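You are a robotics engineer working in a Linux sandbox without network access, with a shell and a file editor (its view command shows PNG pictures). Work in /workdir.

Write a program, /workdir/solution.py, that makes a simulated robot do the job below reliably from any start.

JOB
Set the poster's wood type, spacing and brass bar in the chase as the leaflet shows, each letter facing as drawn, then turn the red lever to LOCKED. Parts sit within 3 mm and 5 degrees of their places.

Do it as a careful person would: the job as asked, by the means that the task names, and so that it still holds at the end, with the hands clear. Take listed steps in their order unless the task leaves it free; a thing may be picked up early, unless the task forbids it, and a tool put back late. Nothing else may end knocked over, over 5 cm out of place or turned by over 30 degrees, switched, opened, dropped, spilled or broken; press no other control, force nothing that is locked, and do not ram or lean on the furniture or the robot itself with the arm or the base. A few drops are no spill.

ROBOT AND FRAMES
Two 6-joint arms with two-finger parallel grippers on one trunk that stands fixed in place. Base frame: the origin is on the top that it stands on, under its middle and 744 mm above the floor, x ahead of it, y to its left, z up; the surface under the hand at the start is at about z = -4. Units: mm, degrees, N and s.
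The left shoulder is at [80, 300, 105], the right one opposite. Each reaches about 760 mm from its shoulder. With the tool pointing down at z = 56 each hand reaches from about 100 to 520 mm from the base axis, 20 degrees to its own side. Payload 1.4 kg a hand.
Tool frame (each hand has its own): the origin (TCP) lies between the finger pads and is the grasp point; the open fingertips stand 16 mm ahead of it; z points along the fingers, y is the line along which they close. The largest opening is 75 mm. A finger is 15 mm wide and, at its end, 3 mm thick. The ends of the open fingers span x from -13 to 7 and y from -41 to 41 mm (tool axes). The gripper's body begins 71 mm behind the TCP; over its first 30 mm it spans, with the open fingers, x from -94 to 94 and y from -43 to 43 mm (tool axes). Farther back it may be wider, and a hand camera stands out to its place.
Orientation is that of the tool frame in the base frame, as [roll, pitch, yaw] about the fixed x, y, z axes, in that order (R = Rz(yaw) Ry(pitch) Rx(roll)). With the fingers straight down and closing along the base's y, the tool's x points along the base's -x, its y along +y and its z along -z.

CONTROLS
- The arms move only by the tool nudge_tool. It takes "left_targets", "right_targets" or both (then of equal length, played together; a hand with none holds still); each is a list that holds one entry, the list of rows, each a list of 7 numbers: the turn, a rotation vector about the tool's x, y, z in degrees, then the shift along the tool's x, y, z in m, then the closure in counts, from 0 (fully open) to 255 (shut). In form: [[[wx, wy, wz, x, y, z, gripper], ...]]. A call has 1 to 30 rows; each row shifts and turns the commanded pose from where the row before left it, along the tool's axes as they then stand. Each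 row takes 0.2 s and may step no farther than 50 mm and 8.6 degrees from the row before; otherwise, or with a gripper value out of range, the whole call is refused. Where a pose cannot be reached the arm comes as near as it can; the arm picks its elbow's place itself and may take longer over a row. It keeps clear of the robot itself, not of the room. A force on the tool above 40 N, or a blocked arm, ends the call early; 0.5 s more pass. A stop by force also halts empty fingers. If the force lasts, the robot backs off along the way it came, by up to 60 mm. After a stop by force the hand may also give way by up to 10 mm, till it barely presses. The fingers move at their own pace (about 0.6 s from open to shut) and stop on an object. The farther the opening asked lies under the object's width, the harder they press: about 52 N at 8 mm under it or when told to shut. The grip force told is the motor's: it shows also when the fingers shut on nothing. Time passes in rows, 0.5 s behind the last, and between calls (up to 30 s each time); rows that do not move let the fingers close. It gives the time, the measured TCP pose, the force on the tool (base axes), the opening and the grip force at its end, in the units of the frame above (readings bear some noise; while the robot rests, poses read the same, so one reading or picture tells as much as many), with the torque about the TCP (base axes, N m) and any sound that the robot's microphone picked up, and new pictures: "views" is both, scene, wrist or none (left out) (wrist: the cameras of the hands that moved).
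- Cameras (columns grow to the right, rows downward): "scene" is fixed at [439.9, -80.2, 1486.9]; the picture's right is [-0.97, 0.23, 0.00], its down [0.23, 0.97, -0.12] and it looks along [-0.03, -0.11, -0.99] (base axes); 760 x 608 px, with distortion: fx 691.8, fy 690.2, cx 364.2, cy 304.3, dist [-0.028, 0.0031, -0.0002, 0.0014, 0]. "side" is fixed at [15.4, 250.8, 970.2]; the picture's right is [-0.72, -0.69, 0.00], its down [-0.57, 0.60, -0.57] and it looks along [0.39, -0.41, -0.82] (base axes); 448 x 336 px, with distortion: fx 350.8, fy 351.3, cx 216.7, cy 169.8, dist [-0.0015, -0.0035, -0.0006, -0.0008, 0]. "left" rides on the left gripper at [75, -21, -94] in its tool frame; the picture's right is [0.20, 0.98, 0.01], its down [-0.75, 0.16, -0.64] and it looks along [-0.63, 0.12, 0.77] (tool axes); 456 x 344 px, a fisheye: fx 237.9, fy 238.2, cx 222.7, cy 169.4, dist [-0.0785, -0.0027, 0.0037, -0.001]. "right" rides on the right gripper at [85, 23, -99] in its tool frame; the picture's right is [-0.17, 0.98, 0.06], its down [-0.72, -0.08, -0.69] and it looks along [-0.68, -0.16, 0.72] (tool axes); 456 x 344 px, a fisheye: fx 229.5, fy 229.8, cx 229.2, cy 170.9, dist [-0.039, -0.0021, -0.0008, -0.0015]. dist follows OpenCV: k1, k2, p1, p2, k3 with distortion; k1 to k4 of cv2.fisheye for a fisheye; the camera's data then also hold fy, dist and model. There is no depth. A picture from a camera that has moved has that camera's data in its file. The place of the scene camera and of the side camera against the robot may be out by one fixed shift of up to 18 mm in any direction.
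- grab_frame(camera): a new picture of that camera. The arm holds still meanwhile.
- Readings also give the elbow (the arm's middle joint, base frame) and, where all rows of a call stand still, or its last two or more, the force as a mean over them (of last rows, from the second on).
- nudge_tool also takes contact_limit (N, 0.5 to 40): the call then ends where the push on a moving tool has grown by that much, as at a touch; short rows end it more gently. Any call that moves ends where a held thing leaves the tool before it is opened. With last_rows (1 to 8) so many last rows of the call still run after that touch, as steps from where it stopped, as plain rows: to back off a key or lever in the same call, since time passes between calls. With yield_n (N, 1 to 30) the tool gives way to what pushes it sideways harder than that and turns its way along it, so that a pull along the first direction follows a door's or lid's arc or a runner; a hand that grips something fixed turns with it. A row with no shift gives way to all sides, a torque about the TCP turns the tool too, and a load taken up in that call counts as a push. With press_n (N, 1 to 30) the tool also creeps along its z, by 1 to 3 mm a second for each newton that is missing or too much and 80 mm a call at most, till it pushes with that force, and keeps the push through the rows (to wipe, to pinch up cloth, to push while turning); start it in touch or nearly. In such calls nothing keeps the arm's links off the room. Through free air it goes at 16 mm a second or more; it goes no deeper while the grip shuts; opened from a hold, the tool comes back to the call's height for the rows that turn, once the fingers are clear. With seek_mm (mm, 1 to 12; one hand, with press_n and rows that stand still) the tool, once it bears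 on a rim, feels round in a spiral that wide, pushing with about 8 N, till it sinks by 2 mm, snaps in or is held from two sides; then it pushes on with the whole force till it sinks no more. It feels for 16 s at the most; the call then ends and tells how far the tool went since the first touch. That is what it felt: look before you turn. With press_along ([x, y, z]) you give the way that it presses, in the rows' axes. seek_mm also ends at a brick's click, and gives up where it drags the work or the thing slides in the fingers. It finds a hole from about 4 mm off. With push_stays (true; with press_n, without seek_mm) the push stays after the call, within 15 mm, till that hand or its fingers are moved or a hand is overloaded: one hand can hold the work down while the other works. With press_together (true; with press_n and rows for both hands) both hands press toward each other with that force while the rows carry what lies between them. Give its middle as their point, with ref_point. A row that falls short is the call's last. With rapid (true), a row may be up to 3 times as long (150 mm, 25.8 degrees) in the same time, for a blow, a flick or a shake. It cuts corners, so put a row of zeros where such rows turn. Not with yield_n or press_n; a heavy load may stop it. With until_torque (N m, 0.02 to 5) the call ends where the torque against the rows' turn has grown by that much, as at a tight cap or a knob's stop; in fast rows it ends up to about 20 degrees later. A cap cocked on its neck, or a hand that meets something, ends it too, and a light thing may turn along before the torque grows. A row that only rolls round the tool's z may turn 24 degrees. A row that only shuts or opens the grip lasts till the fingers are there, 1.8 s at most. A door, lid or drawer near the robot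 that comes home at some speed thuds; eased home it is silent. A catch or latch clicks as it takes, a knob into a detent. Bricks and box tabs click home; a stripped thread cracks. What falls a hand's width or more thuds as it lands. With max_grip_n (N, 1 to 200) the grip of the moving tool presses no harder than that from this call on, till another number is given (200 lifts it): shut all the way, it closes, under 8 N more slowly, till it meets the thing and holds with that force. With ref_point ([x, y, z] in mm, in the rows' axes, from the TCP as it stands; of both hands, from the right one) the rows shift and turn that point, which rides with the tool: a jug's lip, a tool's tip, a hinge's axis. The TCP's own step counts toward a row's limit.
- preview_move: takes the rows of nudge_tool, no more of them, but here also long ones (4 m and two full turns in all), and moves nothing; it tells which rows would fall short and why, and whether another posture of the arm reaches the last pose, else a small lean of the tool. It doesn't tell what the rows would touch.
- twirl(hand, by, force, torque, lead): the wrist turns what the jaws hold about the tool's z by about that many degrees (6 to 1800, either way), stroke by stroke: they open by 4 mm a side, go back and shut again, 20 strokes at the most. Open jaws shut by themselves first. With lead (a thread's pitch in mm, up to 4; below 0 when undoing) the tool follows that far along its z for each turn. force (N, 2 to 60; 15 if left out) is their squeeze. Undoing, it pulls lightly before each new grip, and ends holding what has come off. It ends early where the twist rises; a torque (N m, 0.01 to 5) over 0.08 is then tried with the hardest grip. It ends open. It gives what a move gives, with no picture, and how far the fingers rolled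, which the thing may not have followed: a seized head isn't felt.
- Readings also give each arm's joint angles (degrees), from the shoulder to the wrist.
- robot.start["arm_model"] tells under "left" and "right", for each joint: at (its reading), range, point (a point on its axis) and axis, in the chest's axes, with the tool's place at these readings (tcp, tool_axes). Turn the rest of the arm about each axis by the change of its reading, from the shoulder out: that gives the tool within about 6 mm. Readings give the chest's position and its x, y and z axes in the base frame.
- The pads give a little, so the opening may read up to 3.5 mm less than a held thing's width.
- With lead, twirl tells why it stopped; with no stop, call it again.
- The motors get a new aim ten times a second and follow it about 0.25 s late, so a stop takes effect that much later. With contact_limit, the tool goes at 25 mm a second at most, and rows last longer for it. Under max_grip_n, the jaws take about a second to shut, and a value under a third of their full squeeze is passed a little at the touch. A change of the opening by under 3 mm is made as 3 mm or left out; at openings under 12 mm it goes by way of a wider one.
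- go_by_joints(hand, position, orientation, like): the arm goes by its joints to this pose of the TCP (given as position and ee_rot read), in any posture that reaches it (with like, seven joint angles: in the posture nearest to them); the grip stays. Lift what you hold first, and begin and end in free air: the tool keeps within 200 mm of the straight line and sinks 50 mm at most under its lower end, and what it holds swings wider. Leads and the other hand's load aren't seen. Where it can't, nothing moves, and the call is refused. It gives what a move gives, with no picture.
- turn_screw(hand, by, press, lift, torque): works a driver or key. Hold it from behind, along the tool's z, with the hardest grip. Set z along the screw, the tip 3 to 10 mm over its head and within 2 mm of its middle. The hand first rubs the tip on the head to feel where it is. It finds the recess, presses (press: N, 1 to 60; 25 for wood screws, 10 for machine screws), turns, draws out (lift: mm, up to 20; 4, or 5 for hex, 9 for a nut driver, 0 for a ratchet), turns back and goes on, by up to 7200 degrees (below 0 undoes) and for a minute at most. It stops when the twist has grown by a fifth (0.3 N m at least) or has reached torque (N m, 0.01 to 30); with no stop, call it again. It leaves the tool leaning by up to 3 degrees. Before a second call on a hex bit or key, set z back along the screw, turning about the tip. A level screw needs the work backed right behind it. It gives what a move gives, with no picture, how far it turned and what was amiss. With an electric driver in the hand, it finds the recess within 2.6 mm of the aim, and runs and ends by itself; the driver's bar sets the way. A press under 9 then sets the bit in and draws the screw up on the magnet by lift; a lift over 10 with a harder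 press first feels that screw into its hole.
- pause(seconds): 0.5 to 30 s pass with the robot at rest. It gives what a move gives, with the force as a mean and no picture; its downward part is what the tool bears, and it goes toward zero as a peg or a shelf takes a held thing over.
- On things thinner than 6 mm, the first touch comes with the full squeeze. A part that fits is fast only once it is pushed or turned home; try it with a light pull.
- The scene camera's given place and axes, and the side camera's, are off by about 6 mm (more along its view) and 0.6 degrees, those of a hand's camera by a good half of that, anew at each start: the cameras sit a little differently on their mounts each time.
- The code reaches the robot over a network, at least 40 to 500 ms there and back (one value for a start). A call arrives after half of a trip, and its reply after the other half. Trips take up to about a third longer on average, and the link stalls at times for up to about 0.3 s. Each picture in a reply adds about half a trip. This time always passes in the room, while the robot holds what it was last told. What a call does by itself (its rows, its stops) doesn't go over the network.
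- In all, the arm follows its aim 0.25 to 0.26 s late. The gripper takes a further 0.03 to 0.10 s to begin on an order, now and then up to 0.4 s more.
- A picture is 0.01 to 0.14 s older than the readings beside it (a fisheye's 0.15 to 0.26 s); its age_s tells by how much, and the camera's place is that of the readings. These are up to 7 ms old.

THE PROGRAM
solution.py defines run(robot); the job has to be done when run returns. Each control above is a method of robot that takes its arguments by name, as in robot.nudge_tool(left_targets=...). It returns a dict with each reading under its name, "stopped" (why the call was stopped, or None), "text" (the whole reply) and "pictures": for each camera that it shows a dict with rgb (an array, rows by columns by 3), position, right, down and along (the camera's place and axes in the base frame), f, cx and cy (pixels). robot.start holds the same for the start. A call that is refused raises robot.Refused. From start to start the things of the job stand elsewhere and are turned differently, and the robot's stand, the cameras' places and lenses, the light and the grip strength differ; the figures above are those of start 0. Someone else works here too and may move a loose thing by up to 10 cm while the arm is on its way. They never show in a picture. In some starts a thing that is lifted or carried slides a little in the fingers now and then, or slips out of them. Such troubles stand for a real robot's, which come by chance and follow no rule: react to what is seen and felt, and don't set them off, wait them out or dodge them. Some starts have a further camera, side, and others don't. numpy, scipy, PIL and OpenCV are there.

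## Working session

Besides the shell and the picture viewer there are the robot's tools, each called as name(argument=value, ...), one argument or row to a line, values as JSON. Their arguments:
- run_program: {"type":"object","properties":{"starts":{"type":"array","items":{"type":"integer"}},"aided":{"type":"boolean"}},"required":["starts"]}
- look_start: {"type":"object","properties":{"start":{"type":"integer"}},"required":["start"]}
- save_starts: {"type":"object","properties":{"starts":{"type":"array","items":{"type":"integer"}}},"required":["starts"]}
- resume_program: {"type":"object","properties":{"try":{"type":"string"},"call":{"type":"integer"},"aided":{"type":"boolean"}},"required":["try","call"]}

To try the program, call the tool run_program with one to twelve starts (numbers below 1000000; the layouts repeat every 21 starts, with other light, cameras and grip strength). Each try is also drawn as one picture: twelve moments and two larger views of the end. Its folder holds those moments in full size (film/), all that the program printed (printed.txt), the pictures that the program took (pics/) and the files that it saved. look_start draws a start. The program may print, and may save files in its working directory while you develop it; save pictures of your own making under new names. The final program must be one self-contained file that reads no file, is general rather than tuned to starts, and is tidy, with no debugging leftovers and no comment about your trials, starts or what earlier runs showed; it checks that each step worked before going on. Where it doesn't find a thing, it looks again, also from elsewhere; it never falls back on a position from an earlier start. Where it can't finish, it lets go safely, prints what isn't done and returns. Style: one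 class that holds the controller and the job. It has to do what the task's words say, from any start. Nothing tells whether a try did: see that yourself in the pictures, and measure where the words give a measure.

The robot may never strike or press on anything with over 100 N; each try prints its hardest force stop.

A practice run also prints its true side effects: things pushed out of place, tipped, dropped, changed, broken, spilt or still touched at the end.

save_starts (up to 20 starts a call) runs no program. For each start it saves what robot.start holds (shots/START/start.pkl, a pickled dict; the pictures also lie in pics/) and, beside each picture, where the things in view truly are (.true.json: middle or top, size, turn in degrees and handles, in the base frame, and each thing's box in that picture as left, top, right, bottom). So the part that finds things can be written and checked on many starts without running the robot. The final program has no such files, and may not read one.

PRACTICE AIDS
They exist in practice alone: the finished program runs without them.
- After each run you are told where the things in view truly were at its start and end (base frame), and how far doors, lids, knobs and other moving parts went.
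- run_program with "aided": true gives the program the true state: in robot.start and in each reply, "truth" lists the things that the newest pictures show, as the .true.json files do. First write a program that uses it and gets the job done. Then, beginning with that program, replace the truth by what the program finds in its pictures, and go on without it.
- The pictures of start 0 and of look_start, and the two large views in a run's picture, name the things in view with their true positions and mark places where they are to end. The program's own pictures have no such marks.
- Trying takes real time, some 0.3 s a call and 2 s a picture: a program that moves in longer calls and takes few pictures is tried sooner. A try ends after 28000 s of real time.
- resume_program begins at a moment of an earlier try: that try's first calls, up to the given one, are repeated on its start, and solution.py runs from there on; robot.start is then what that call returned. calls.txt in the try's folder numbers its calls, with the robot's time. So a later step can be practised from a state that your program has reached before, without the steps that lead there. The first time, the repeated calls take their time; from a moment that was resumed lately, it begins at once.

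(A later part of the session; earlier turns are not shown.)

```bash
cd /workdir && cat src/p5_class.py
```

```text
class Typesetter:
    """Drives both arms and does the job. Poses are in the chase's frame: origin in the middle of its bed, x to
    its far wall, z up. A step that goes wrong raises RuntimeError and is tried again from what is then seen."""

    def __init__(self, robot):
        self.robot = robot
        self.reading = robot.start
        self.scale = 1.0
        self.scene = None
        self.table = np.zeros((0, 2), np.float32)
        self.cards = []
        self.loose = []
        self.lines = []
        self.slots = []
        self.lever = OPEN
        self.locked = False
        self.random = np.random.default_rng(0)
        self.arms = [self.new_arm(hand) for hand in ('left', 'right')]

    # ---------------------------------------------------------------- arms

    def new_arm(self, hand):
        picture = self.reading['pictures'][hand]
        camera = axes_frame([picture[k] for k in ('right', 'down', 'along')], picture['position'])
        arm = Record(hand=hand, chain=make_chain(self.reading, hand), opening=WIDEST, load=None, parked=False,
                     errors=np.zeros(15), base=np.eye(4), fix=np.eye(4), sense=0.0, q=None, sightings=[], mounts=[])
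        self.read(arm)
        self.forget_aim(arm)
        arm.given_mount = arm.mount = inv(arm.aim) @ camera
        return arm

    def read(self, arm):
        R = Rotation.from_euler('xyz', self.reading[arm.hand + '_ee_rot'], degrees=True).as_matrix()
        joints = np.radians(self.reading[arm.hand + '_joint angles'])[JOINTS]
        q = inverse(arm.chain, frame(R, self.reading[arm.hand + '_position']), joints)
        q = joints if q is None else q
        if arm.q is not None:
            arm.sense = np.clip(arm.sense + (q[0] - arm.q[0]) / PLAY, -1, 1)
        arm.q, arm.width = q, self.reading[arm.hand + '_gripper_width']

    @staticmethod
    def forget_aim(arm):
        arm.aim, arm.goal = forward(arm.chain, arm.q), arm.q
        arm.lead = arm.strain = np.zeros(6)

    @staticmethod
    def corrections(arm, errors, sense):
        """Where the arm truly stands, and what to add to its joint readings."""
        foot = shift(*arm.chain.point[0])
        return arm.base @ foot @ twist(errors[:6]) @ inv(foot), np.r_[sense * (errors[6] - PLAY), errors[7:12]]

    def posture(self, arm, q):
        """The true pose of the tool and the joints' places at these readings."""
        stand, offsets = self.corrections(arm, arm.errors, arm.sense)
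        tool, joints, _ = links(arm.chain, q + offsets)
        return arm.fix @ stand @ tool, apply(arm.fix @ stand, joints)

    def tool(self, arm):
        return self.posture(arm, arm.q)[0]

    def solve(self, arm, tool, seed=None, margin=4 * DEG):
        """The readings at which the tool truly has that pose, or None."""
        stand, offsets = self.corrections(arm, arm.errors, arm.sense)
        q = inverse(arm.chain, inv(arm.fix @ stand) @ tool, seed)
        if q is None:
            return None
        q, (low, high) = q - offsets, arm.chain.range.T
        return q if (q > low + margin).all() and (q < high - margin).all() else None

    @staticmethod
    def rows(arm, poses, opening):
        closure = int(np.clip(round(255 * (1 - opening / WIDEST)), 0, 255))
        steps = [between(a, b) for a, b in zip([arm.aim] + poses, poses)]
        return {arm.hand + '_targets': [[(step[3:] / DEG).tolist() + (step[:3] / 1000).tolist() + [closure]
                                         for step in steps]]}

    def send(self, arm, poses, views='none'):
        while poses:
            batch, poses = poses[:30], poses[30:]
            self.reading = self.robot.nudge_tool(**self.rows(arm, batch, arm.opening), views='none' if poses else views)
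            arm.aim = batch[-1]
            self.read(arm)
            if self.reading['stopped'] or 'out of reach' in self.reading['text']:
                self.forget_aim(arm)
                raise RuntimeError(self.reading['stopped'] or f'the {arm.hand} arm fell short')

    def straining(self, arm, q, point, force, torque=(0, 0, 0)):
        """How far the soft joints must be strained for a point of the tool to push with that force."""
        tool, points, axes = links(arm.chain, q)
        R = arm.base[:3, :3].T
        return (np.cross(axes, apply(tool, point) - points) @ R @ force + axes @ R @ torque) / STIFFNESS

    def follow(self, arm, path, touching=False):
        """Sends the arm through joint positions, aiming ahead by what friction and the load take. In free air,
        part of the miss is put down to a drift of the robot's commanded pose."""
        poses = []
        for q in path:
            arm.lead, arm.goal = np.clip(arm.lead + 10 * (q - arm.goal), -SLACK, SLACK), q
            if arm.load and arm.load.kind == 'bar':
                q = q + self.straining(arm, q, arm.load.seat[:3, 3], (0, 0, BAR_WEIGHT * self.scale ** 3))
            last, pose = (poses or [arm.aim])[-1], forward(arm.chain, in_range(arm.chain, q + arm.lead))
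            step = between(last, pose)
            n = int(max(norm(step[:3]) / 45, norm(step[3:]) / (8.3 * DEG))) + 1
            poses += [last @ twist(step * k / n) for k in range(1, n)] + [pose]
        self.send(arm, poses)
        if not touching:
            miss = between(forward(arm.chain, in_range(arm.chain, arm.goal)), forward(arm.chain, arm.q))
            if norm(miss[:3]) > 30 or norm(miss[3:]) > 7 * DEG:
                raise RuntimeError(f'the {arm.hand} arm is held up')
            arm.aim, arm.goal = arm.aim @ twist(miss / max(3.5, 0.7 * norm(miss[:3]))), arm.q

    def grip(self, arm, opening):
        arm.opening = opening
        self.send(arm, [arm.aim] * 3)

    def relax(self, arm):
        """Takes the push off whatever the hand bears on."""
        arm.goal, arm.lead, arm.strain = arm.q, np.zeros(6), np.zeros(6)
        self.follow(arm, [arm.q], touching=True)

    def line(self, arm, tool, pace=8, force=None, torque=(0, 0, 0)):
        """Moves the tool straight to a pose, by pace mm a row. With a force, it is to push that hard there."""
        path = [arm.goal - arm.strain]
        start = self.posture(arm, path[0])[0]
        way = between(start, tool)
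        n = int(max(norm(way[:3]), 120 * norm(way[3:])) / pace) + 1
        for k in range(1, n + 1):
            path.append(self.solve(arm, start @ twist(way * k / n), path[-1], margin=-8 * DEG))
            if path[-1] is None:
                raise RuntimeError(f'a pose is out of the {arm.hand} arm\'s reach')
        strain = np.zeros(6) if force is None else self.straining(arm, path[-1], PAD, force, torque)
        strains, arm.strain = np.linspace(arm.strain, strain, len(path)), strain
        self.follow(arm, (path + strains)[1:], touching=force is not None)

    def settle(self, arm, tool, within=1.5):
        """Moves the tool to a pose in free air, and again if it has come to rest too far off."""
        for leniency in (1, 1.15, 1.3, 1.6, 1 + 4 / within):
            self.line(arm, tool)
            miss = between(tool @ shift(*PAD), self.tool(arm) @ shift(*PAD))
            if max(norm(miss[:3] * (1, 1, 0.7)), norm(miss[3:]) / (0.7 * DEG)) < within * leniency:
                return
        raise RuntimeError(f'something is in the {arm.hand} hand\'s way')

    # ----------------------------------------------------------- clearance

    def box(self, part):
        return part.pose, HALF[part.kind] * self.scale

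    def parts(self, but=None):
        return [part for part in self.loose + [slot.part for slot in self.slots] if part and part is not but]

    def walls(self):
        boxes = []
        for side, normal in enumerate(NORMALS):
            away, length = np.roll(INNER, side)
            middle = (normal * (away + WALL / 2) + (0, 0, WALL_TOP / 2 - 1)) * self.scale
            half = np.array([WALL / 2, length + WALL, WALL_TOP / 2 + 1]) * self.scale
            boxes.append((shift(*middle) @ turn(z=side * 90 * DEG), half))
        return boxes

    def lever_pose(self, angle):
        return shift(*PIVOT * self.scale) @ turn(z=angle)

    def lever_boxes(self):
        boxes = [(shift(21.2, 0, LEVER_TOP / 2), (14.3, LEVER_WIDTH / 2, LEVER_TOP / 2))]
        boxes += [(shift(-1.8, 3.2, CAM_TOP / 2) @ turn(z=k * 30 * DEG), (12.8, 3.4, CAM_TOP / 2)) for k in range(6)]
        return [(self.lever_pose(self.lever) @ rescaled(pose, self.scale), np.multiply(half, self.scale))
                for pose, half in boxes]

    def stands(self):
        """The robot's own fixed pieces: the low ones and the tall ones."""
        feet = [apply(self.corrections(arm, arm.errors, 0)[0], arm.chain.point[0])[:2] for arm in self.arms]
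        heading = turn(z=wrap(np.arctan2(*(feet[0] - feet[1])[::-1]) - np.pi / 2, np.pi))
        *feet, middle = [shift(*foot, -BED * self.scale) @ heading for foot in feet + [np.mean(feet, 0)]]
        middle = middle @ shift(-self.arms[0].chain.point[0, 0])
        low = [(foot @ shift(z=3), np.array([37, 101, 3])) for foot in feet]
        tall = [(middle @ turn(y=-MAST_LEAN) @ shift(z=450), np.array([24, 24, 450]))]
        for spoke in (turn(z=k * 45 * DEG) for k in range(4)):
            low.append((middle @ spoke @ shift(z=10), np.array([53, 22, 10])))
            tall += [(pose @ spoke @ shift(z=55), np.array([36, 15, 55])) for pose in feet + [middle]]
        return low, tall

    def low_things(self, but=None):
        return self.walls() + self.lever_boxes() + self.stands()[0] + [self.box(part) for part in self.parts(but)]

    def tall_things(self):
        return self.stands()[1] + [(pose @ shift(70), half + (70, 0, 0)) for pose, half in self.cards]

    def room(self, arm, q, things, opening=WIDEST):
        """How far the arm with its load stays from tall things and from itself, and how low it comes."""
        tool, joints = self.posture(arm, q)
        camera, wrist = arm.mount[:3, 3], np.array(WRIST) + (0, 0, 30)
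        hand = [(finger_points(opening)[:, 1::2].reshape(-1, 3), 0), (np.linspace(camera, wrist, 6), 8), ([camera], 18),
                (list(itertools.product((-78, -44, -10), (-29, 0, 29), (-86,))), 17), ([wrist + (0, 0, 20)], 35)]
        if arm.load:
            hand.append((dense(box_corners((arm.load.seat, HALF[arm.load.kind] * self.scale)), 5), 0))
        balls = [(apply(tool, points), radius) for points, radius in hand]
        in_hand = sum(len(points) for points, _ in balls)
        balls += [(np.linspace(joints[2], joints[3], 6), 40), (joints[4:], 40)]
        points = np.vstack([points for points, _ in balls])
        radii = np.concatenate([[radius] * len(points) for points, radius in balls])
        upper_arm, heights = np.linspace(joints[1], joints[2], 12), points[:, 2] - radii
        gaps = [box_distance(points, box) - radii for box in things]
        gaps += [norm(points[:in_hand, None] - upper_arm, axis=-1).min(1) - radii[:in_hand] - 38, heights[radii > 0] - 12]
        return min(gap.min() for gap in gaps), heights.min()

    @staticmethod
    def from_foot(arm, points):
        return apply(inv(arm.base), points) - arm.chain.point[0]

    def reaches(self, arm, tool, opening, margin=4):
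        """Whether the tool can come down to that pose from above. Near its own body the robot has the last word."""
        ahead, aside, _ = self.from_foot(arm, tool[:3, 3])
        if np.hypot(ahead, aside) > 650:
            return False
        stops, things = [None], self.tall_things()
        for pose in (shift(z=HOVER) @ tool, tool):
            stops.append(self.solve(arm, pose, stops[-1]))
            if stops[-1] is None or stops[-1][2] < STRETCHED or self.room(arm, stops[-1], things, opening)[0] < margin:
                return False
        if ahead > BODY_ZONE:
            return True
        self.make_way(arm)
        stops += [self.solve(arm, shift(-4, y, -4) @ tool, stops[-1], margin=0) for y in (-4, 4)]
        return all(q is not None for q in stops[1:]) and bool(self.route(arm, stops[1], opening, 20, stops[2:]))

    def arc(self, arm, stops):
        """A path through joint positions on which the tool rides a little higher than at the stops."""
        path = []
        for a, b in zip(stops, stops[1:]):
            start, end = (forward(arm.chain, q)[:3, 3] for q in (a, b))
            n = int(max(norm(b - a) / (7 * DEG), norm(end - start) / 30)) + 1
            for t in np.arange(1, n) / n:
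                q = a + (b - a) * t
                tool, points, axes = links(arm.chain, q)
                rise = np.cross(axes, tool[:3, 3] - points)[:, 2] * (0, 1, 1, 0, 0, 0)
                height = start[2] + (end[2] - start[2]) * t + min(12, 6 * n * min(t, 1 - t))
                path.append(q + rise * max(height - tool[2, 3], 0) / (rise @ rise))
            path.append(b)
        return path

    def clear_paths(self, arm, goal, opening, margin):
        """Paths to the goal that touch nothing: direct, or by way of folded postures."""
        things = self.tall_things()
        ends = np.min([self.room(arm, q, things, opening) for q in (arm.q, goal)], 0)
        need = np.minimum(ends - (1, 3), (margin, HOVER - 8))
        swing = np.array([1, 0, 0, 0, 0, 1])
        here, there = FOLDED + swing * arm.q, FOLDED + swing * goal
        detours = ([here + (there - here) * t + self.random.uniform(-1, 1, 6) * (0.5, 0.3, 0.3, 0.15, 0.3, 1)
                    for t in np.sort(self.random.uniform(size=1 + k % 2))] for k in range(80))
        for vias in itertools.chain([[], [there], [here], [here, there]], detours):
            path = self.arc(arm, [arm.q, *(in_range(arm.chain, via, 0.1) for via in vias), goal])
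            if all((self.room(arm, q, things, opening) >= need).all() for q in path[::-1]):
                yield path

    def route(self, arm, goal, opening, margin, beyond=()):
        """A clear path that the robot accepts too, along with what is to come beyond it; or None."""
        for path in itertools.islice(self.clear_paths(arm, goal, opening, margin), 8):
            rows = path[::-(len(path) // 25 + 1)][::-1]
            poses = [forward(arm.chain, q) for q in rows + list(beyond)]
            short = re.search(r'fall short\D*(\d+)', self.robot.preview_move(**self.rows(arm, poses, opening))['text'])
            if not short:
                return path
            if int(short.group(1)) >= len(rows):
                break
        return None

    def go(self, arm, goal, margin=20):
        path = self.route(arm, goal, max(arm.opening, arm.load.width if arm.load else 0), margin)
        if not path:
            raise RuntimeError(f'no clear way for the {arm.hand} arm')
        arm.strain = np.zeros(6)
        self.follow(arm, path)

    def make_way(self, arm):
        for other in self.arms:
            if other is not arm and not other.parked:
                self.rise(other)
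                self.park(other)

    def travel(self, arm, tool, margin=20):
        """Takes the tool over the table to a pose, with the other arm out of the way."""
        self.make_way(arm)
        self.rise(arm)
        arm.fix, arm.parked = np.eye(4), False
        goal = self.solve(arm, tool, margin=DEG)
        if goal is None:
            raise RuntimeError(f'a pose is out of the {arm.hand} arm\'s reach')
        self.go(arm, goal, margin)

    def park(self, arm, swing=120):
        """Swings the folded arm outward, off the table."""
        goal = FOLDED - (swing * DEG, 0, 0, 0, 0, 0)
        if self.scene is None:
            self.follow(arm, self.arc(arm, [arm.q, np.r_[arm.q[0], goal[1:]], goal]))
        else:
            self.go(arm, goal)
        arm.parked = True

    # ------------------------------------------------------------- looking

    def look(self, arm):
        """A picture from the hand's camera with the hand itself, the robot's stands and the cards masked."""
        self.send(arm, [arm.aim] * 2, views='wrist')
        camera = self.tool(arm) @ turn(*arm.errors[12:]) @ arm.mount
        view = make_view(self.reading['pictures'][arm.hand], camera, self.scale, 3)
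        hand = np.zeros(view.gray.shape, np.uint8)
        for finger in finger_points(arm.width):
            uv = project(view.lens, apply(inv(arm.mount), finger))
            cv2.fillConvexPoly(hand, cv2.convexHull(uv[:64].round().astype(np.int32)), 1)
            cv2.fillConvexPoly(hand, cv2.convexHull(uv[56:].round().astype(np.int32)), 1)
        body = (self.tool(arm) @ shift(-40, 0, -110), np.array([58, 70, 48]))
        view.hidden |= grow(hand, 2 if arm.mounts else 12)
        low, tall = self.stands()
        view = screened(view, [body] + self.cards + tall)
        spots = on_plane(view, np.indices(hand.shape).T[..., ::-1].transpose(1, 0, 2), 0)
        level(view, ~view.hidden & (norm(spots - camera[:3, 3], axis=-1) < 450))
        return view

    def sight_chase(self, arm, view):
        """Corrects the arm's pose by the chase's frame in the picture; tells whether that worked."""
        held = [(self.tool(arm) @ arm.load.seat, HALF[arm.load.kind] * self.scale + 3)] if arm.load else []
        clear = screened(view, [self.box(part) for part in self.parts()] + held)
        if len(arm.sightings) < 3:
            fit = fit_edges(clear, find_chase(clear, 90, 15), chase_edges, [20] * 3 + [0.08] * 3, (20, 12, 8, 4, 3, 2))
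        else:
            fit = fit_edges(clear, rescaled(view.pose, 1 / self.scale), chase_edges, [3] * 3 + [0.01] * 3, (10, 5, 3, 2))
        if fit.hits < 60 or fit.share < 0.6:
            return False
        spread = np.linalg.inv(fit.info + 1e-6 * np.eye(6)) + np.diag(np.square([0.4] * 3 + [0.12 * DEG] * 3))
        arm.sightings.append((arm.q, arm.sense, fit.pose, np.linalg.cholesky(np.linalg.inv(spread)).T))
        camera = rescaled(fit.pose, self.scale)
        arm.fix, view.pose = camera @ inv(view.pose) @ arm.fix, camera
        return True

    def calibrate(self, arm, scale_doubt):
        """Fits the arm's stand, joint errors and camera, and the work's scale, to its sightings of the chase."""
        sigma = np.r_[20, 20, 15, np.array([0.7, 0.7, 3, 0.1, 1.5, 1.5, 2.5, 2.5, 2.5, 0.3, 0.3, 0.3]) * DEG, scale_doubt]

        def misses(x):
            errors, scale = x[:-1] * sigma[:-1], self.scale + x[-1] * sigma[-1]
            rows = [x]
            for q, sense, seen, weight in arm.sightings:
                stand, offsets = self.corrections(arm, errors, sense)
                camera = stand @ forward(arm.chain, q + offsets) @ turn(*errors[12:]) @ arm.mount
                miss = weight @ between(seen, rescaled(camera, 1 / scale))
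                rows.append(miss / (1 + miss @ miss / 16) ** 0.25)
            return np.concatenate(rows)

        x = least_squares(misses, np.r_[arm.errors, 0] / sigma, method='lm', ftol=1e-5).x * sigma
        arm.errors, arm.fix = x[:-1], np.eye(4)
        self.scale += x[-1]

    def viewpoints(self, arm, count):
        """Safe poses, as unlike as can be, from which the hand's camera sees much of the chase."""
        things, lens, found = self.tall_things(), self.robot.start['pictures'][arm.hand], []
        outline = chase_edges(np.array([0, 0, 200]))[0] * self.scale
        for _ in range(20000):
            q = self.random.uniform((-60, -15, 20, 40, 65, -100), (90, 75, 120, 84, 115, 100)) * DEG
            tool = self.posture(arm, q)[0]
            camera = tool @ arm.mount
            if tool[2, 2] > -0.8 or not 140 < camera[2, 3] < 250 or norm(camera[:2, 3]) > 260:
                continue
            uv = project(lens, apply(inv(camera), outline)) - (lens['cx'], lens['cy'])
            sight = np.mean((norm(uv, axis=1) < 200) & (uv[:, 1] > -150) & (uv[:, 1] < 25))
            if sight > 0.5 and (np.array(self.room(arm, q, things)) > (45, 70)).all():
                found.append((sight - norm(camera[:3, 3]) / 600, q))
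        if not found:
            raise RuntimeError(f'the {arm.hand} hand cannot see the chase')
        pool = np.array([q for _, q in sorted(found, key=lambda f: -f[0])[:max(30, len(found) // 2)]])
        chosen = [pool[0]]
        while len(chosen) < count:
            apart = norm((pool[:, None] - chosen) * (2, 1, 1, 1, 1, 0.5), axis=-1).min(1)
            chosen.append(pool[apart.argmax()])
        return [self.posture(arm, q)[0] for q in chosen]

    def learn_arm(self, arm, scale_doubt):
        """Finds where the hand's camera sits against the fingers, and the arm against the chase."""
        for tool in self.viewpoints(arm, 12):
            if len(arm.sightings) == 7:
                break
            try:
                self.travel(arm, tool, margin=40)
            except RuntimeError:
                continue
            view = self.look(arm)
            whole = Record(**{**vars(view), 'hidden': np.zeros_like(view.hidden)})
            fit = fit_edges(whole, arm.given_mount, finger_edges, [3] * 3 + [0.006] * 3, (14, 10, 7, 5, 3, 2, 2))
            if fit.share > 0.6:
                arm.mounts.append(between(arm.given_mount, fit.pose))
                arm.mount = arm.given_mount @ twist(np.median(arm.mounts, 0))
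            if self.sight_chase(arm, view):
                self.calibrate(arm, scale_doubt if len(arm.sightings) > 3 else 1e-5)
        if len(arm.sightings) < 3:
            raise RuntimeError(f'the {arm.hand} hand\'s camera does not find the chase')

    def overhead(self, pose):
        view = make_view(self.robot.grab_frame(camera='scene')['pictures']['scene'], pose, self.scale, 0.5)
        level(view, box_outline(view, (np.eye(4), np.array([200, 400, 1])))[0])
        return view

    def find_workplace(self):
        """Finds the chase and the cards from above, with the arms swung out of the picture."""
        picture = self.robot.start['pictures']['scene']
        camera = axes_frame([picture[k] for k in ('right', 'down', 'along')], picture['position'])
        for swing in (120, 90, 140):
            for arm in self.arms:
                self.park(arm, swing)
            view = self.overhead(shift(-330) @ camera)
            fit = fit_edges(view, find_chase(view, 500, 45), chase_edges, (20, 20, 40, 0.005, 0.005, 0.05), (6, 4, 3, 2, 2))
            if fit.share > 0.65:
                break
        else:
            raise RuntimeError('the chase is not in sight')
        self.scene, self.scale = fit.pose, camera[2, 3] / fit.pose[2, 3]
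        view.pose = rescaled(self.scene, self.scale)
        self.cards = find_cards(view)
        for arm in self.arms:
            arm.base = view.pose @ inv(camera)
        self.arms.sort(key=lambda arm: norm(self.posture(arm, arm.q)[1][0]))
        for arm, scale_doubt in zip(self.arms, (0.02, 0.002)):
            self.learn_arm(arm, scale_doubt)

    def take_in(self, view, near=None):
        """Brings the list of loose parts up to date with a picture, all of it or round one part."""
        spots = on_plane(view, np.indices(view.gray.shape).T[..., ::-1].transpose(1, 0, 2), 8)
        region = (self.on_table(spots) > 15) & (norm(spots - view.pose[:3, 3], axis=-1) < 2 * view.pose[2, 3])
        if near:
            region &= box_distance(spots, self.box(near)) < 25
        inside = (np.abs(spots[..., :2]) < INNER * self.scale).all(-1)
        known = self.walls() + self.lever_boxes() + [self.box(slot.part) for slot in self.slots if slot.part]
        view, kept = screened(view, [(pose, half + 2) for pose, half in known + self.stands()[0]]), []
        for part in self.loose:
            shape = box_outline(view, self.box(part))[0]
            if part is near or not (shape & region).any() or self.shown(view, part) < 0.8:
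                kept.append(part)
            elif part.sure or view.close:
                fit = self.refit(view, part)
                if plausible(fit) and norm(fit.pose[:2, 3] - part.pose[:2, 3]) < 7:
                    part.pose = self.grounded(fit.pose, part) if near else part.pose
                    kept.append(part)
        for area, floor in ((region & ~inside, -BED * self.scale), (region & inside, 0)):
            for fit in find_parts(screened(view, [(p.pose, self.box(p)[1] + 2) for p in kept]), area, floor):
                if clearance(fit.pose[:3, 3], known + [self.box(part) for part in kept]) > 3:
                    part = Record(kind=fit.kind, pose=fit.pose, rivals=fit.rivals, sure=False, failed=[])
                    part.pose[2, 3] = floor + HALF[part.kind][2] * self.scale
                    kept.append(part)
        self.loose = kept

    def shown(self, view, part):
        """The share of a part's top that the picture shows."""
        uv = pixels(view, dense(box_corners((part.pose, self.box(part)[1] * (0.8, 0.8, 1)))[4:], 6))
        return 1 - sample(view.hidden.astype(np.float32), uv[None], 1).mean()

    def refit(self, view, part):
        own = screened(view, self.walls() + [self.box(other) for other in self.parts(part)], self.box(part))
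        return fit_part(own, part.kind, part.pose, (6, 6, view.doubt, 0.01, 0.01, 0.1), (3, 2, 1.5, 1, 0.7, 0.7, 0.7))

    @staticmethod
    def grounded(pose, part):
        """A fitted pose, level and at the height that the part is known to have."""
        return shift(*pose[:2, 3], part.pose[2, 3]) @ turn(z=yaw_of(pose))

    def on_table(self, points):
        """How far points lie within the table's outline."""
        side = np.roll(self.table, -1, 0) - self.table
        inward = np.c_[-side[:, 1], side[:, 0]] / norm(side, axis=1)[:, None]
        return (points[..., :2] @ inward.T - (self.table * inward).sum(1)).min(-1)

    def survey(self, swing=120):
        """Looks over the whole table from above."""
        robot = []
        for arm in sorted(self.arms, key=lambda arm: arm.parked):
            self.park(arm, swing)
            tool, joints = self.posture(arm, arm.q)
            robot += [(shift(*point), np.full(3, 36)) for point in dense(np.vstack([joints[1:], tool[:3, 3]]), 5)[:-4]]
        view = self.overhead(rescaled(self.scene, self.scale))
        if not len(self.table):
            self.cards = find_cards(view)
        view = screened(view, self.cards + robot + self.stands()[1])
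        bare = (norm(blur(view.image - 1, 1) @ TONES, axis=-1) < 0.2) & ~view.hidden
        _, labels, sizes, _ = cv2.connectedComponentsWithStats((~grow(~bare, 3)).astype(np.uint8))
        top = on_plane(view, np.argwhere(labels == 1 + sizes[1:, -1].argmax())[:, ::-1], 0)[:, :2]
        self.table = cv2.convexHull(np.vstack([self.table, top]).astype(np.float32))[:, 0]
        self.take_in(view)
```

```bash
cd /workdir && sed -n 1,330p src/p6_job.py
```

```text
    def stance(self, spot, yaws, opening, margin=8, past=0):
        """An arm and a tool pose with the fingertips at a spot, or so far past it that the camera has it in plain
        view. The arm at work and its present turn come first, unless it would have to stretch."""
        options = []
        for arm, yaw, tilt in itertools.product(self.arms, yaws, TILTS):
            tool = shift(*spot) @ turn(z=yaw) @ shift(past) @ upright(tilt)
            swing = abs(wrap(yaw - yaw_of(self.tool(arm))))
            options.append((abs(tilt) / 10 + 2 * arm.parked + swing / 2 + self.stretch(arm, tool), arm, tool))
        for _, arm, tool in sorted(options, key=lambda option: option[0]):
            if self.reaches(arm, tool, opening, margin):
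                arm.opening = opening
                return arm, tool
        raise RuntimeError('a place is out of reach')

    def stretch(self, arm, pose):
        return max(norm(self.from_foot(arm, pose[:3, 3])[:2]) - 410, 0) / 25

    def look_at(self, spot):
        arm, tool = self.stance(at_height(spot[:2], 15), np.arange(8) * 45 * DEG, WIDEST, 15, 45)
        self.travel(arm, shift(z=HOVER) @ tool)
        return arm, self.look(arm)

    def inspect(self, arm, view, part):
        """Finds what a loose part is and how it lies against the hand, and what lies round it. Away from the
        chase, a small offset is taken for the arm's error."""
        sighted = norm(part.pose[:2, 3]) < 180 * self.scale and self.sight_chase(arm, view)
        own, family = screened(view, self.low_things(part), self.box(part)), next(f for f in FAMILIES if part.kind in f)
        fits = [self.refit(view, part)] + identify(own, apply(part.pose, (0, 0, -self.box(part)[1][2])), 20, family)
        fit = max((fit for fit in fits if fit and fit.misfit < 0.35), key=lambda fit: fit.gain, default=None)
        if fit is None:
            self.loose = [other for other in self.loose if other is not part]
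            self.take_in(view)
            raise RuntimeError(f'the {part.kind} is not where it was')
        error = (part.pose - fit.pose)[:3, 3]
        fix = shift(z=error[2]) if sighted or norm(error[:2]) > 15 else shift(*error)
        part.kind, part.pose, part.sure = fit.kind, self.grounded(fix @ fit.pose, part), True
        arm.fix, view.pose = fix @ arm.fix, fix @ view.pose
        self.take_in(view, part)

    def search(self, kind):
        """Looks for a missing part, step by step: from above, at parts it may be taken for, over the whole table."""
        for swing in (120, 90, 140):
            yield self.survey(swing)
        kinds = [part.kind for part in self.parts()]
        spare = {kind for kind in kinds if kinds.count(kind) > sum(slot.kind == kind for slot in self.slots)}
        doubtful = [part for part in self.loose if not part.sure and part.kind in GLYPH and kind in GLYPH]
        for part in sorted(doubtful, key=lambda part: (part.kind not in spare, kind not in part.rivals)):
            with contextlib.suppress(RuntimeError):
                self.inspect(*self.look_at(part.pose[:3, 3]), part)
            yield
        for spot in sorted(self.table_spots(130), key=norm):
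            with contextlib.suppress(RuntimeError):
                self.take_in(self.look_at(spot)[1])
            yield

    def find(self, kind):
        for _ in itertools.chain([None], self.search(kind)):
            parts = [part for part in self.loose if part.kind == kind]
            if parts:
                return sorted(parts, key=lambda part: (len(part.failed), norm(part.pose[:2, 3])))
        raise RuntimeError(f'the {kind} is nowhere to be seen')

    # ------------------------------------------------------------ planning

    def lay_out(self):
        """The forme's slots. A line is built up from one wall, so that its wider end piece comes last."""
        far = INNER[0]
        for kinds in FORME:
            side = 1 if SIZE[kinds[0]][0] > SIZE[kinds[-1]][0] else -1
            edge, line = INNER[1], []
            for kind in kinds[::-side]:
                half = HALF[kind]
                pose = rescaled(shift(far - half[1], side * (edge - half[0]), half[2]) @ turn(z=-90 * DEG), self.scale)
                line.append(Record(kind=kind, pose=pose, side=side, before=line[-1] if line else None,
                                   last=len(line) == len(kinds) - 1, part=None, home=False))
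                edge -= 2 * half[0]
            far -= SIZE[kinds[0]][1]
            self.lines.append(line)
            self.slots += line

    def way_in(self, slot):
        """A part's poses on its way in: come down beside its place, moved up to its neighbour, and laid down.
        It is laid short of its slot, which leaves room for the far finger."""
        away = shift(y=-slot.side)[:3, 3]
        rest = shift(-5 if slot.kind == 'bar' else -SHORT * self.scale) @ slot.pose
        if SIZE[slot.kind][0] < 20:
            rest = shift(*11 * away) @ rest
            return shift(z=4) @ rest, shift(z=4) @ rest, rest
        if slot.kind in STRIPS:
            touch = shift(z=WALL_TOP * self.scale) @ rest @ turn(y=-slot.side * 7 * DEG)
        else:
            touch = shift(z=WALL_TOP * self.scale + 2.5 if slot.last else 3.5) @ rest
        gap = (slot.before.part.pose - slot.before.pose)[:3, 3] @ away if slot.before else 0
        return shift(*(max(gap, 0) + 5) * away) @ touch, touch, rest

    def grips(self, part, skews=(0,)):
        """Ways to hold a part, the plain ones first. The seat is the part's pose in the tool's frame."""
        half, found = self.box(part)[1], []
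        tips = (10.5, 13.5) if part.kind in GLYPH else (5.5, 8.5)
        offsets = (0, 14, -14, 22, -22, 35, -35) if part.kind in STRIPS else (0, 3, -3, 6, -6, 10, -10)
        for side, skew, tilt, offset, tip in itertools.product(range(4), skews, TILTS, offsets, tips):
            width, length = 2 * half[1 - side % 2], half[side % 2]
            span = (width + 20 * abs(np.sin(skew * DEG))) / np.cos(skew * DEG)
            if span < WIDEST - 8 and abs(offset) + max(width / 2 * abs(np.tan(skew * DEG)), 5) < length:
                tool = (turn(z=side * 90 * DEG) @ shift(offset, 0, tip * self.scale - half[2]) @ turn(z=skew * DEG)
                        @ upright(tilt))
                cost = abs(tilt / 10) ** 1.5 + 3 * abs(offset) / length + (tip - tips[0]) / 1.5 + abs(skew) / 3
                found.append(Record(seat=inv(tool), side=side, skew=skew, tilt=tilt, width=width, span=span, cost=cost))
        return sorted(found, key=lambda grip: grip.cost)

    @staticmethod
    def leeway(grip, pose, things):
        """How far each finger can stand off a part that lies among things; 0 if there is no room."""
        tool = pose @ inv(grip.seat)
        return next((gap for gap in (8, 5, 3) if all(finger_clearance(tool, grip.span + k * gap, things) > gap / 3
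                                                     for k in (2, 1))), 0)

    def ways_to_take(self, part, skews):
        """The arms and grips that can take a part from where it lies, best first."""
        things = [box for box in self.low_things(part) if box_distance(part.pose[:3, 3], box) < 160]
        grips, beyond = [], set()
        for grip in self.grips(part, skews):
            gap = self.leeway(grip, part.pose, things)
            grip.cost += (8 - gap) ** 2 / 6 + 2 * part.failed.count(grip.side)
            grip.opening = min(grip.span + 2 * gap, WIDEST)
            grips += [grip] * (gap > 0)
        for arm, grip in sorted(itertools.product(self.arms, grips), key=lambda way: way[1].cost + way[0].parked / 2):
            alike = (arm.hand, grip.side, grip.skew, grip.tilt, round(grip.seat[0, 3] / 14))
            if alike not in beyond and self.reaches(arm, part.pose @ inv(grip.seat), grip.opening):
                yield arm, grip
            else:
                beyond.add(alike)

    def admits(self, slot, arm, seat, gap=2):
        """Whether a part that is held so can be brought to its slot."""
        if abs(seat[1, 1]) < 0.9:
            return False
        tools = [pose @ inv(seat) for pose in self.way_in(slot)]
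        things = self.walls() + self.lever_boxes()
        if slot.before:
            things.append((slot.before.pose, HALF[slot.before.kind] * self.scale + (0, 30, 0)))
        opening = SIZE[slot.kind][1] * self.scale + 6
        return (all(finger_clearance(tool, opening, things) > gap for tool in tools)
                and all(self.reaches(arm, shift(z=tools[2][2, 3] - tool[2, 3]) @ tool, opening) for tool in tools[::2]))

    @staticmethod
    def seats(kind, seat):
        """The seat, and for a part that looks the same when turned round, that one too."""
        return [seat, seat @ turn(z=np.pi)][:1 + (kind in EITHER_WAY)]

    def table_spots(self, step):
        grid = np.stack(np.meshgrid(np.arange(-400, 400, step), np.arange(-700, 700, step)), -1).reshape(-1, 2)
        return grid[self.on_table(grid) > 50]

    def unhandiness(self, part, arms, spots):
        """How ill spots suit a part that these arms are to take: too near or far, cramped, far from the chase."""
        room = np.min([box_distance(spots, box) for box in self.low_things(part) + self.tall_things()], 0)
        far = np.max([np.abs(norm(self.from_foot(arm, spots)[:, :2], axis=1) - 320) for arm in arms], 0)
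        return np.maximum(far, 80) + norm(spots, axis=1) / 5 - 2 * np.minimum(room, 70)

    def free_places(self, part, arms):
        """Poses on the bare table for a part, the handiest for these arms first."""
        half, things = self.box(part)[1], self.low_things(part) + self.tall_things()
        things.append((np.eye(4), at_height(INNER * self.scale, 20)))
        spots = at_height(self.table_spots(25), half[2] - BED * self.scale)
        room = np.min([box_distance(spots, box) for box in things], 0)
        spots = spots[(room > half[1] + 18) & (self.from_foot(arms[0], spots)[:, 0] > BODY_ZONE + 10)]
        for spot in spots[np.argsort(self.unhandiness(part, arms, spots))[:25]]:
            for yaw in np.arange(12) * 30 * DEG:
                pose = shift(*spot) @ turn(z=yaw)
                outline = dense(box_corners((pose, half))[:4], 8)
                if clearance(outline, things) > 16 and self.on_table(outline).min() > 25:
                    yield pose

    def plan(self, part, slot=None):
        """An arm and a grip to take a part with, and where to lay it if that grip can't bring it to the slot."""
        takes, sets = {}, {}
        for arm, grip in self.ways_to_take(part, (0,)):
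            if takes and grip.cost > min(best.cost for _, best in takes.values()) + 4.5:
                break
            takes.setdefault((arm.hand, grip.side), (arm, grip))
            if slot and any(self.admits(slot, arm, seat) for seat in self.seats(part.kind, grip.seat)):
                return arm, grip, None
        takes = list(takes.values())
        for grip, arm in itertools.product(self.grips(part) if slot and takes else [], self.arms):
            if sets and grip.cost > min(best.cost for _, best in sets.values()) + 2:
                break
            if (arm.hand, grip.side) not in sets and self.admits(slot, arm, grip.seat):
                sets[arm.hand, grip.side] = arm, grip
        pairs = itertools.product(takes, sets.values()) if slot else zip(takes, takes)
        for (arm, grip), (setter, hold) in sorted(pairs, key=lambda pair: pair[0][1].cost + pair[1][1].cost)[:12]:
            for pose in self.free_places(part, (arm, setter)):
                visits = [(arm, inv(grip.seat))] + [(setter, turn(z=a) @ inv(hold.seat)) for a in (-0.15, 0.15)]
                if all(self.reaches(visitor, pose @ tool, WIDEST, 12) for visitor, tool in visits):
                    return arm, grip, pose
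        return None

    def plan_drag(self, part):
        """An arm, a grip that need not be square, and a handier place to which it can slide a part."""
        half, things = self.box(part)[1], self.low_things(part)
        steps = at_height(list(itertools.product(range(-60, 61, 15), repeat=2)), 0)
        steps = steps[norm(steps, axis=1) > 20]
        outline = dense(box_corners((part.pose, half * (1, 1, 0.5)))[:4], 8)
        for arm, grip in itertools.islice(self.ways_to_take(part, (0, 12, -12, 24, -24, 36, -36)), 4):
            for step in steps[np.argsort(self.unhandiness(part, [arm], part.pose[:3, 3] + steps))]:
                way, tool = np.linspace(0, step, 6)[1:], part.pose @ inv(grip.seat)
                if (clearance(outline + way[:, None], things) > min(clearance(outline, things) - 1, 8)
                        and all(finger_clearance(shift(*to) @ tool, grip.span + 10, things) > 2 for to in way)
                        and self.on_table(outline + step).min() > 10
                        and self.reaches(arm, shift(*step) @ tool, grip.opening)):
                    return arm, grip, shift(*step) @ part.pose
        return None

    # ------------------------------------------------------------ handling

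    def rise(self, arm, height=HOVER):
        """Lifts the hand straight up until the fingers and their load are at a height."""
        for _ in range(3):
            lowest = self.room(arm, arm.q, [])[1]
            if lowest < height - 7:
                self.line(arm, shift(z=height - lowest) @ self.tool(arm))

    def pick(self, arm, part, grip):
        kind, planned = part.kind, part.pose
        arm.opening = grip.opening
        self.travel(arm, shift(z=HOVER) @ planned @ inv(grip.seat))
        self.inspect(arm, self.look(arm), part)
        part.pose = min(self.seats(part.kind, part.pose), key=lambda pose: norm(between(planned, pose)[3:]))
        moved, gap = between(planned, part.pose), self.leeway(grip, part.pose, self.low_things(part))
        if part.kind != kind or norm(moved[:3]) > 10 or norm(moved[3:]) > 12 * DEG or not gap:
            raise RuntimeError(f'the {kind} does not lie as it seemed to')
        part.failed.append(grip.side)
        tool = part.pose @ inv(grip.seat)
        arm.opening = min(grip.opening, grip.span + 2 * gap)
        self.settle(arm, shift(z=18) @ tool, within=gap / 3)
        self.settle(arm, tool)
        self.grip(arm, 0)
        if kind == 'wide' and not grip.skew and abs(arm.width + 0.7 - 2 * self.box(part)[1][grip.side % 2]) < 1.5:
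            part.pose = part.pose @ turn(z=90 * DEG)
            raise RuntimeError('the wide block lies the other way round')
        if not grip.width - 3.5 < arm.width < grip.span + 2:
            raise RuntimeError(f'the fingers did not close on the {kind}')
        moved = between(inv(grip.seat), inv(part.pose) @ self.tool(arm)) * (1, 0, 1, 0, 1, 0)
        part.seat, part.width, part.failed = inv(twist(moved)) @ grip.seat, grip.width, []
        arm.load, self.loose = part, [other for other in self.loose if other is not part]

    def plain_ground(self, arm, tool):
        """A pose near this one from which the hand's camera sees the load against bare ground."""
        outline = dense(box_corners((tool @ arm.load.seat, self.box(arm.load)[1] + 5)), 3)
        way = outline - (tool @ arm.mount)[:3, 3]
        ground = np.vstack([outline + way * (z - outline[:, 2:]) / np.minimum(way[:, 2:], -1) for z in (0, 15)])
        steps = at_height(list(itertools.product(range(-135, 46, 15), range(-90, 91, 15))), 0)
        things = self.low_things() + self.cards
        clutter = (np.min([box_distance(ground + steps[:, None], box) for box in things], 0) < 4).mean(1)
        for step in steps[np.argsort(norm(steps, axis=1) + 900 * clutter)]:
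            if self.reaches(arm, shift(*step[:2], -HOVER) @ tool, arm.load.width, 12):
                return shift(*step) @ tool
        return tool

    def sight_load(self, arm, view):
        """Finds whether the part has slid in the fingers, and how far."""
        part, tool = arm.load, self.tool(arm)
        sigma = np.r_[np.abs(part.seat[:3, :3].T) @ (5, 0.5, 0.5), np.abs(part.seat[:3, :3].T) @ (0.003, 0.06, 0.003)]
        fit = fit_part(view, part.kind, tool @ part.seat, sigma, (3, 3, 2, 1.5, 1, 0.7, 0.7, 0.7))
        if fit and fit.misfit < 0.35:
            slid = between(inv(part.seat), inv(fit.pose) @ tool) * (1, 0, 1, 0, 1, 0)
            if part.kind in STRIPS or norm(slid[:3]) > 3.5 or norm(slid[3:]) > 6 * DEG:
                part.seat = inv(twist(slid)) @ part.seat

    def let_go(self, arm, rest, gap):
        """Opens the fingers from a part that is down, and lifts the hand."""
        part = arm.load
        self.relax(arm)
        part.pose = rest
        part.pose, arm.load = self.grounded(self.tool(arm) @ part.seat, part), None
        self.loose.append(part)
        self.grip(arm, min(arm.width + 1 + 2 * gap, WIDEST))
        self.rise(arm, HOVER + 8)

    def put_down(self, arm, rest):
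        part = arm.load
        self.travel(arm, shift(z=HOVER) @ rest @ inv(part.seat))
        with contextlib.suppress(RuntimeError):
            self.sight_load(arm, self.look(arm))
        self.settle(arm, shift(z=7) @ rest @ inv(part.seat), within=3)
        self.line(arm, shift(z=-7) @ rest @ inv(part.seat), pace=2, force=(0, 0, 0))
        self.let_go(arm, rest, 7)

    def insert(self, arm, slot):
        """Lays the held part in the chase, up against its neighbour."""
        part, (entry, touch, rest) = arm.load, self.way_in(slot)
        part.seat = max(self.seats(part.kind, part.seat), key=lambda seat: sum(
            self.admits(slot, arm, seat, gap) for gap in (-1, 1.5)))
        self.travel(arm, self.plain_ground(arm, shift(z=HOVER + rest[2, 3] - entry[2, 3]) @ entry @ inv(part.seat)))
        view = self.look(arm)
        self.sight_chase(arm, view)
        self.sight_load(arm, view)
        if not self.admits(slot, arm, part.seat, 0):
            raise RuntimeError(f'the {part.kind} has slid too far in the fingers')
        hold, sideways = inv(part.seat), slot.side * (entry[1, 3] != touch[1, 3])
        self.settle(arm, shift(z=34 + rest[2, 3] - entry[2, 3]) @ entry @ hold, within=2)
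        self.settle(arm, entry @ hold, within=1.2 if slot.last else 1.5)
        if sideways:
            self.line(arm, touch @ hold, pace=2, force=(0, 3 * sideways, 0))
        self.line(arm, shift(z=-4) @ rest @ hold, pace=2, force=(0, 1.5 * sideways, 0))
        if box_corners((self.tool(arm) @ part.seat, self.box(part)[1]))[:4, 2].max() > 5:
            raise RuntimeError(f'the {part.kind} does not go down')
        self.let_go(arm, rest, 4)
        slot.part = self.loose.pop()
        if sideways and slot.before:
            slot.before.part.pose[1, 3] = slot.before.pose[1, 3]
        arm.opening = WIDEST
        self.check(arm, self.look(arm), [slot])

    def check(self, arm, view, slots):
        """Sees where the parts of these slots lie."""
        self.sight_chase(arm, view)
        view.doubt = 0.5
        for slot in slots:
            fit = self.refit(view, slot.part)
            if plausible(fit):
                slot.part.pose = self.grounded(fit.pose, slot.part)

    def fill(self, slot):
        parts = self.find(slot.kind)
        for part in parts:
            plan = self.plan(part, slot)
            if plan:
                arm, grip, place = plan
                self.pick(arm, part, grip)
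```

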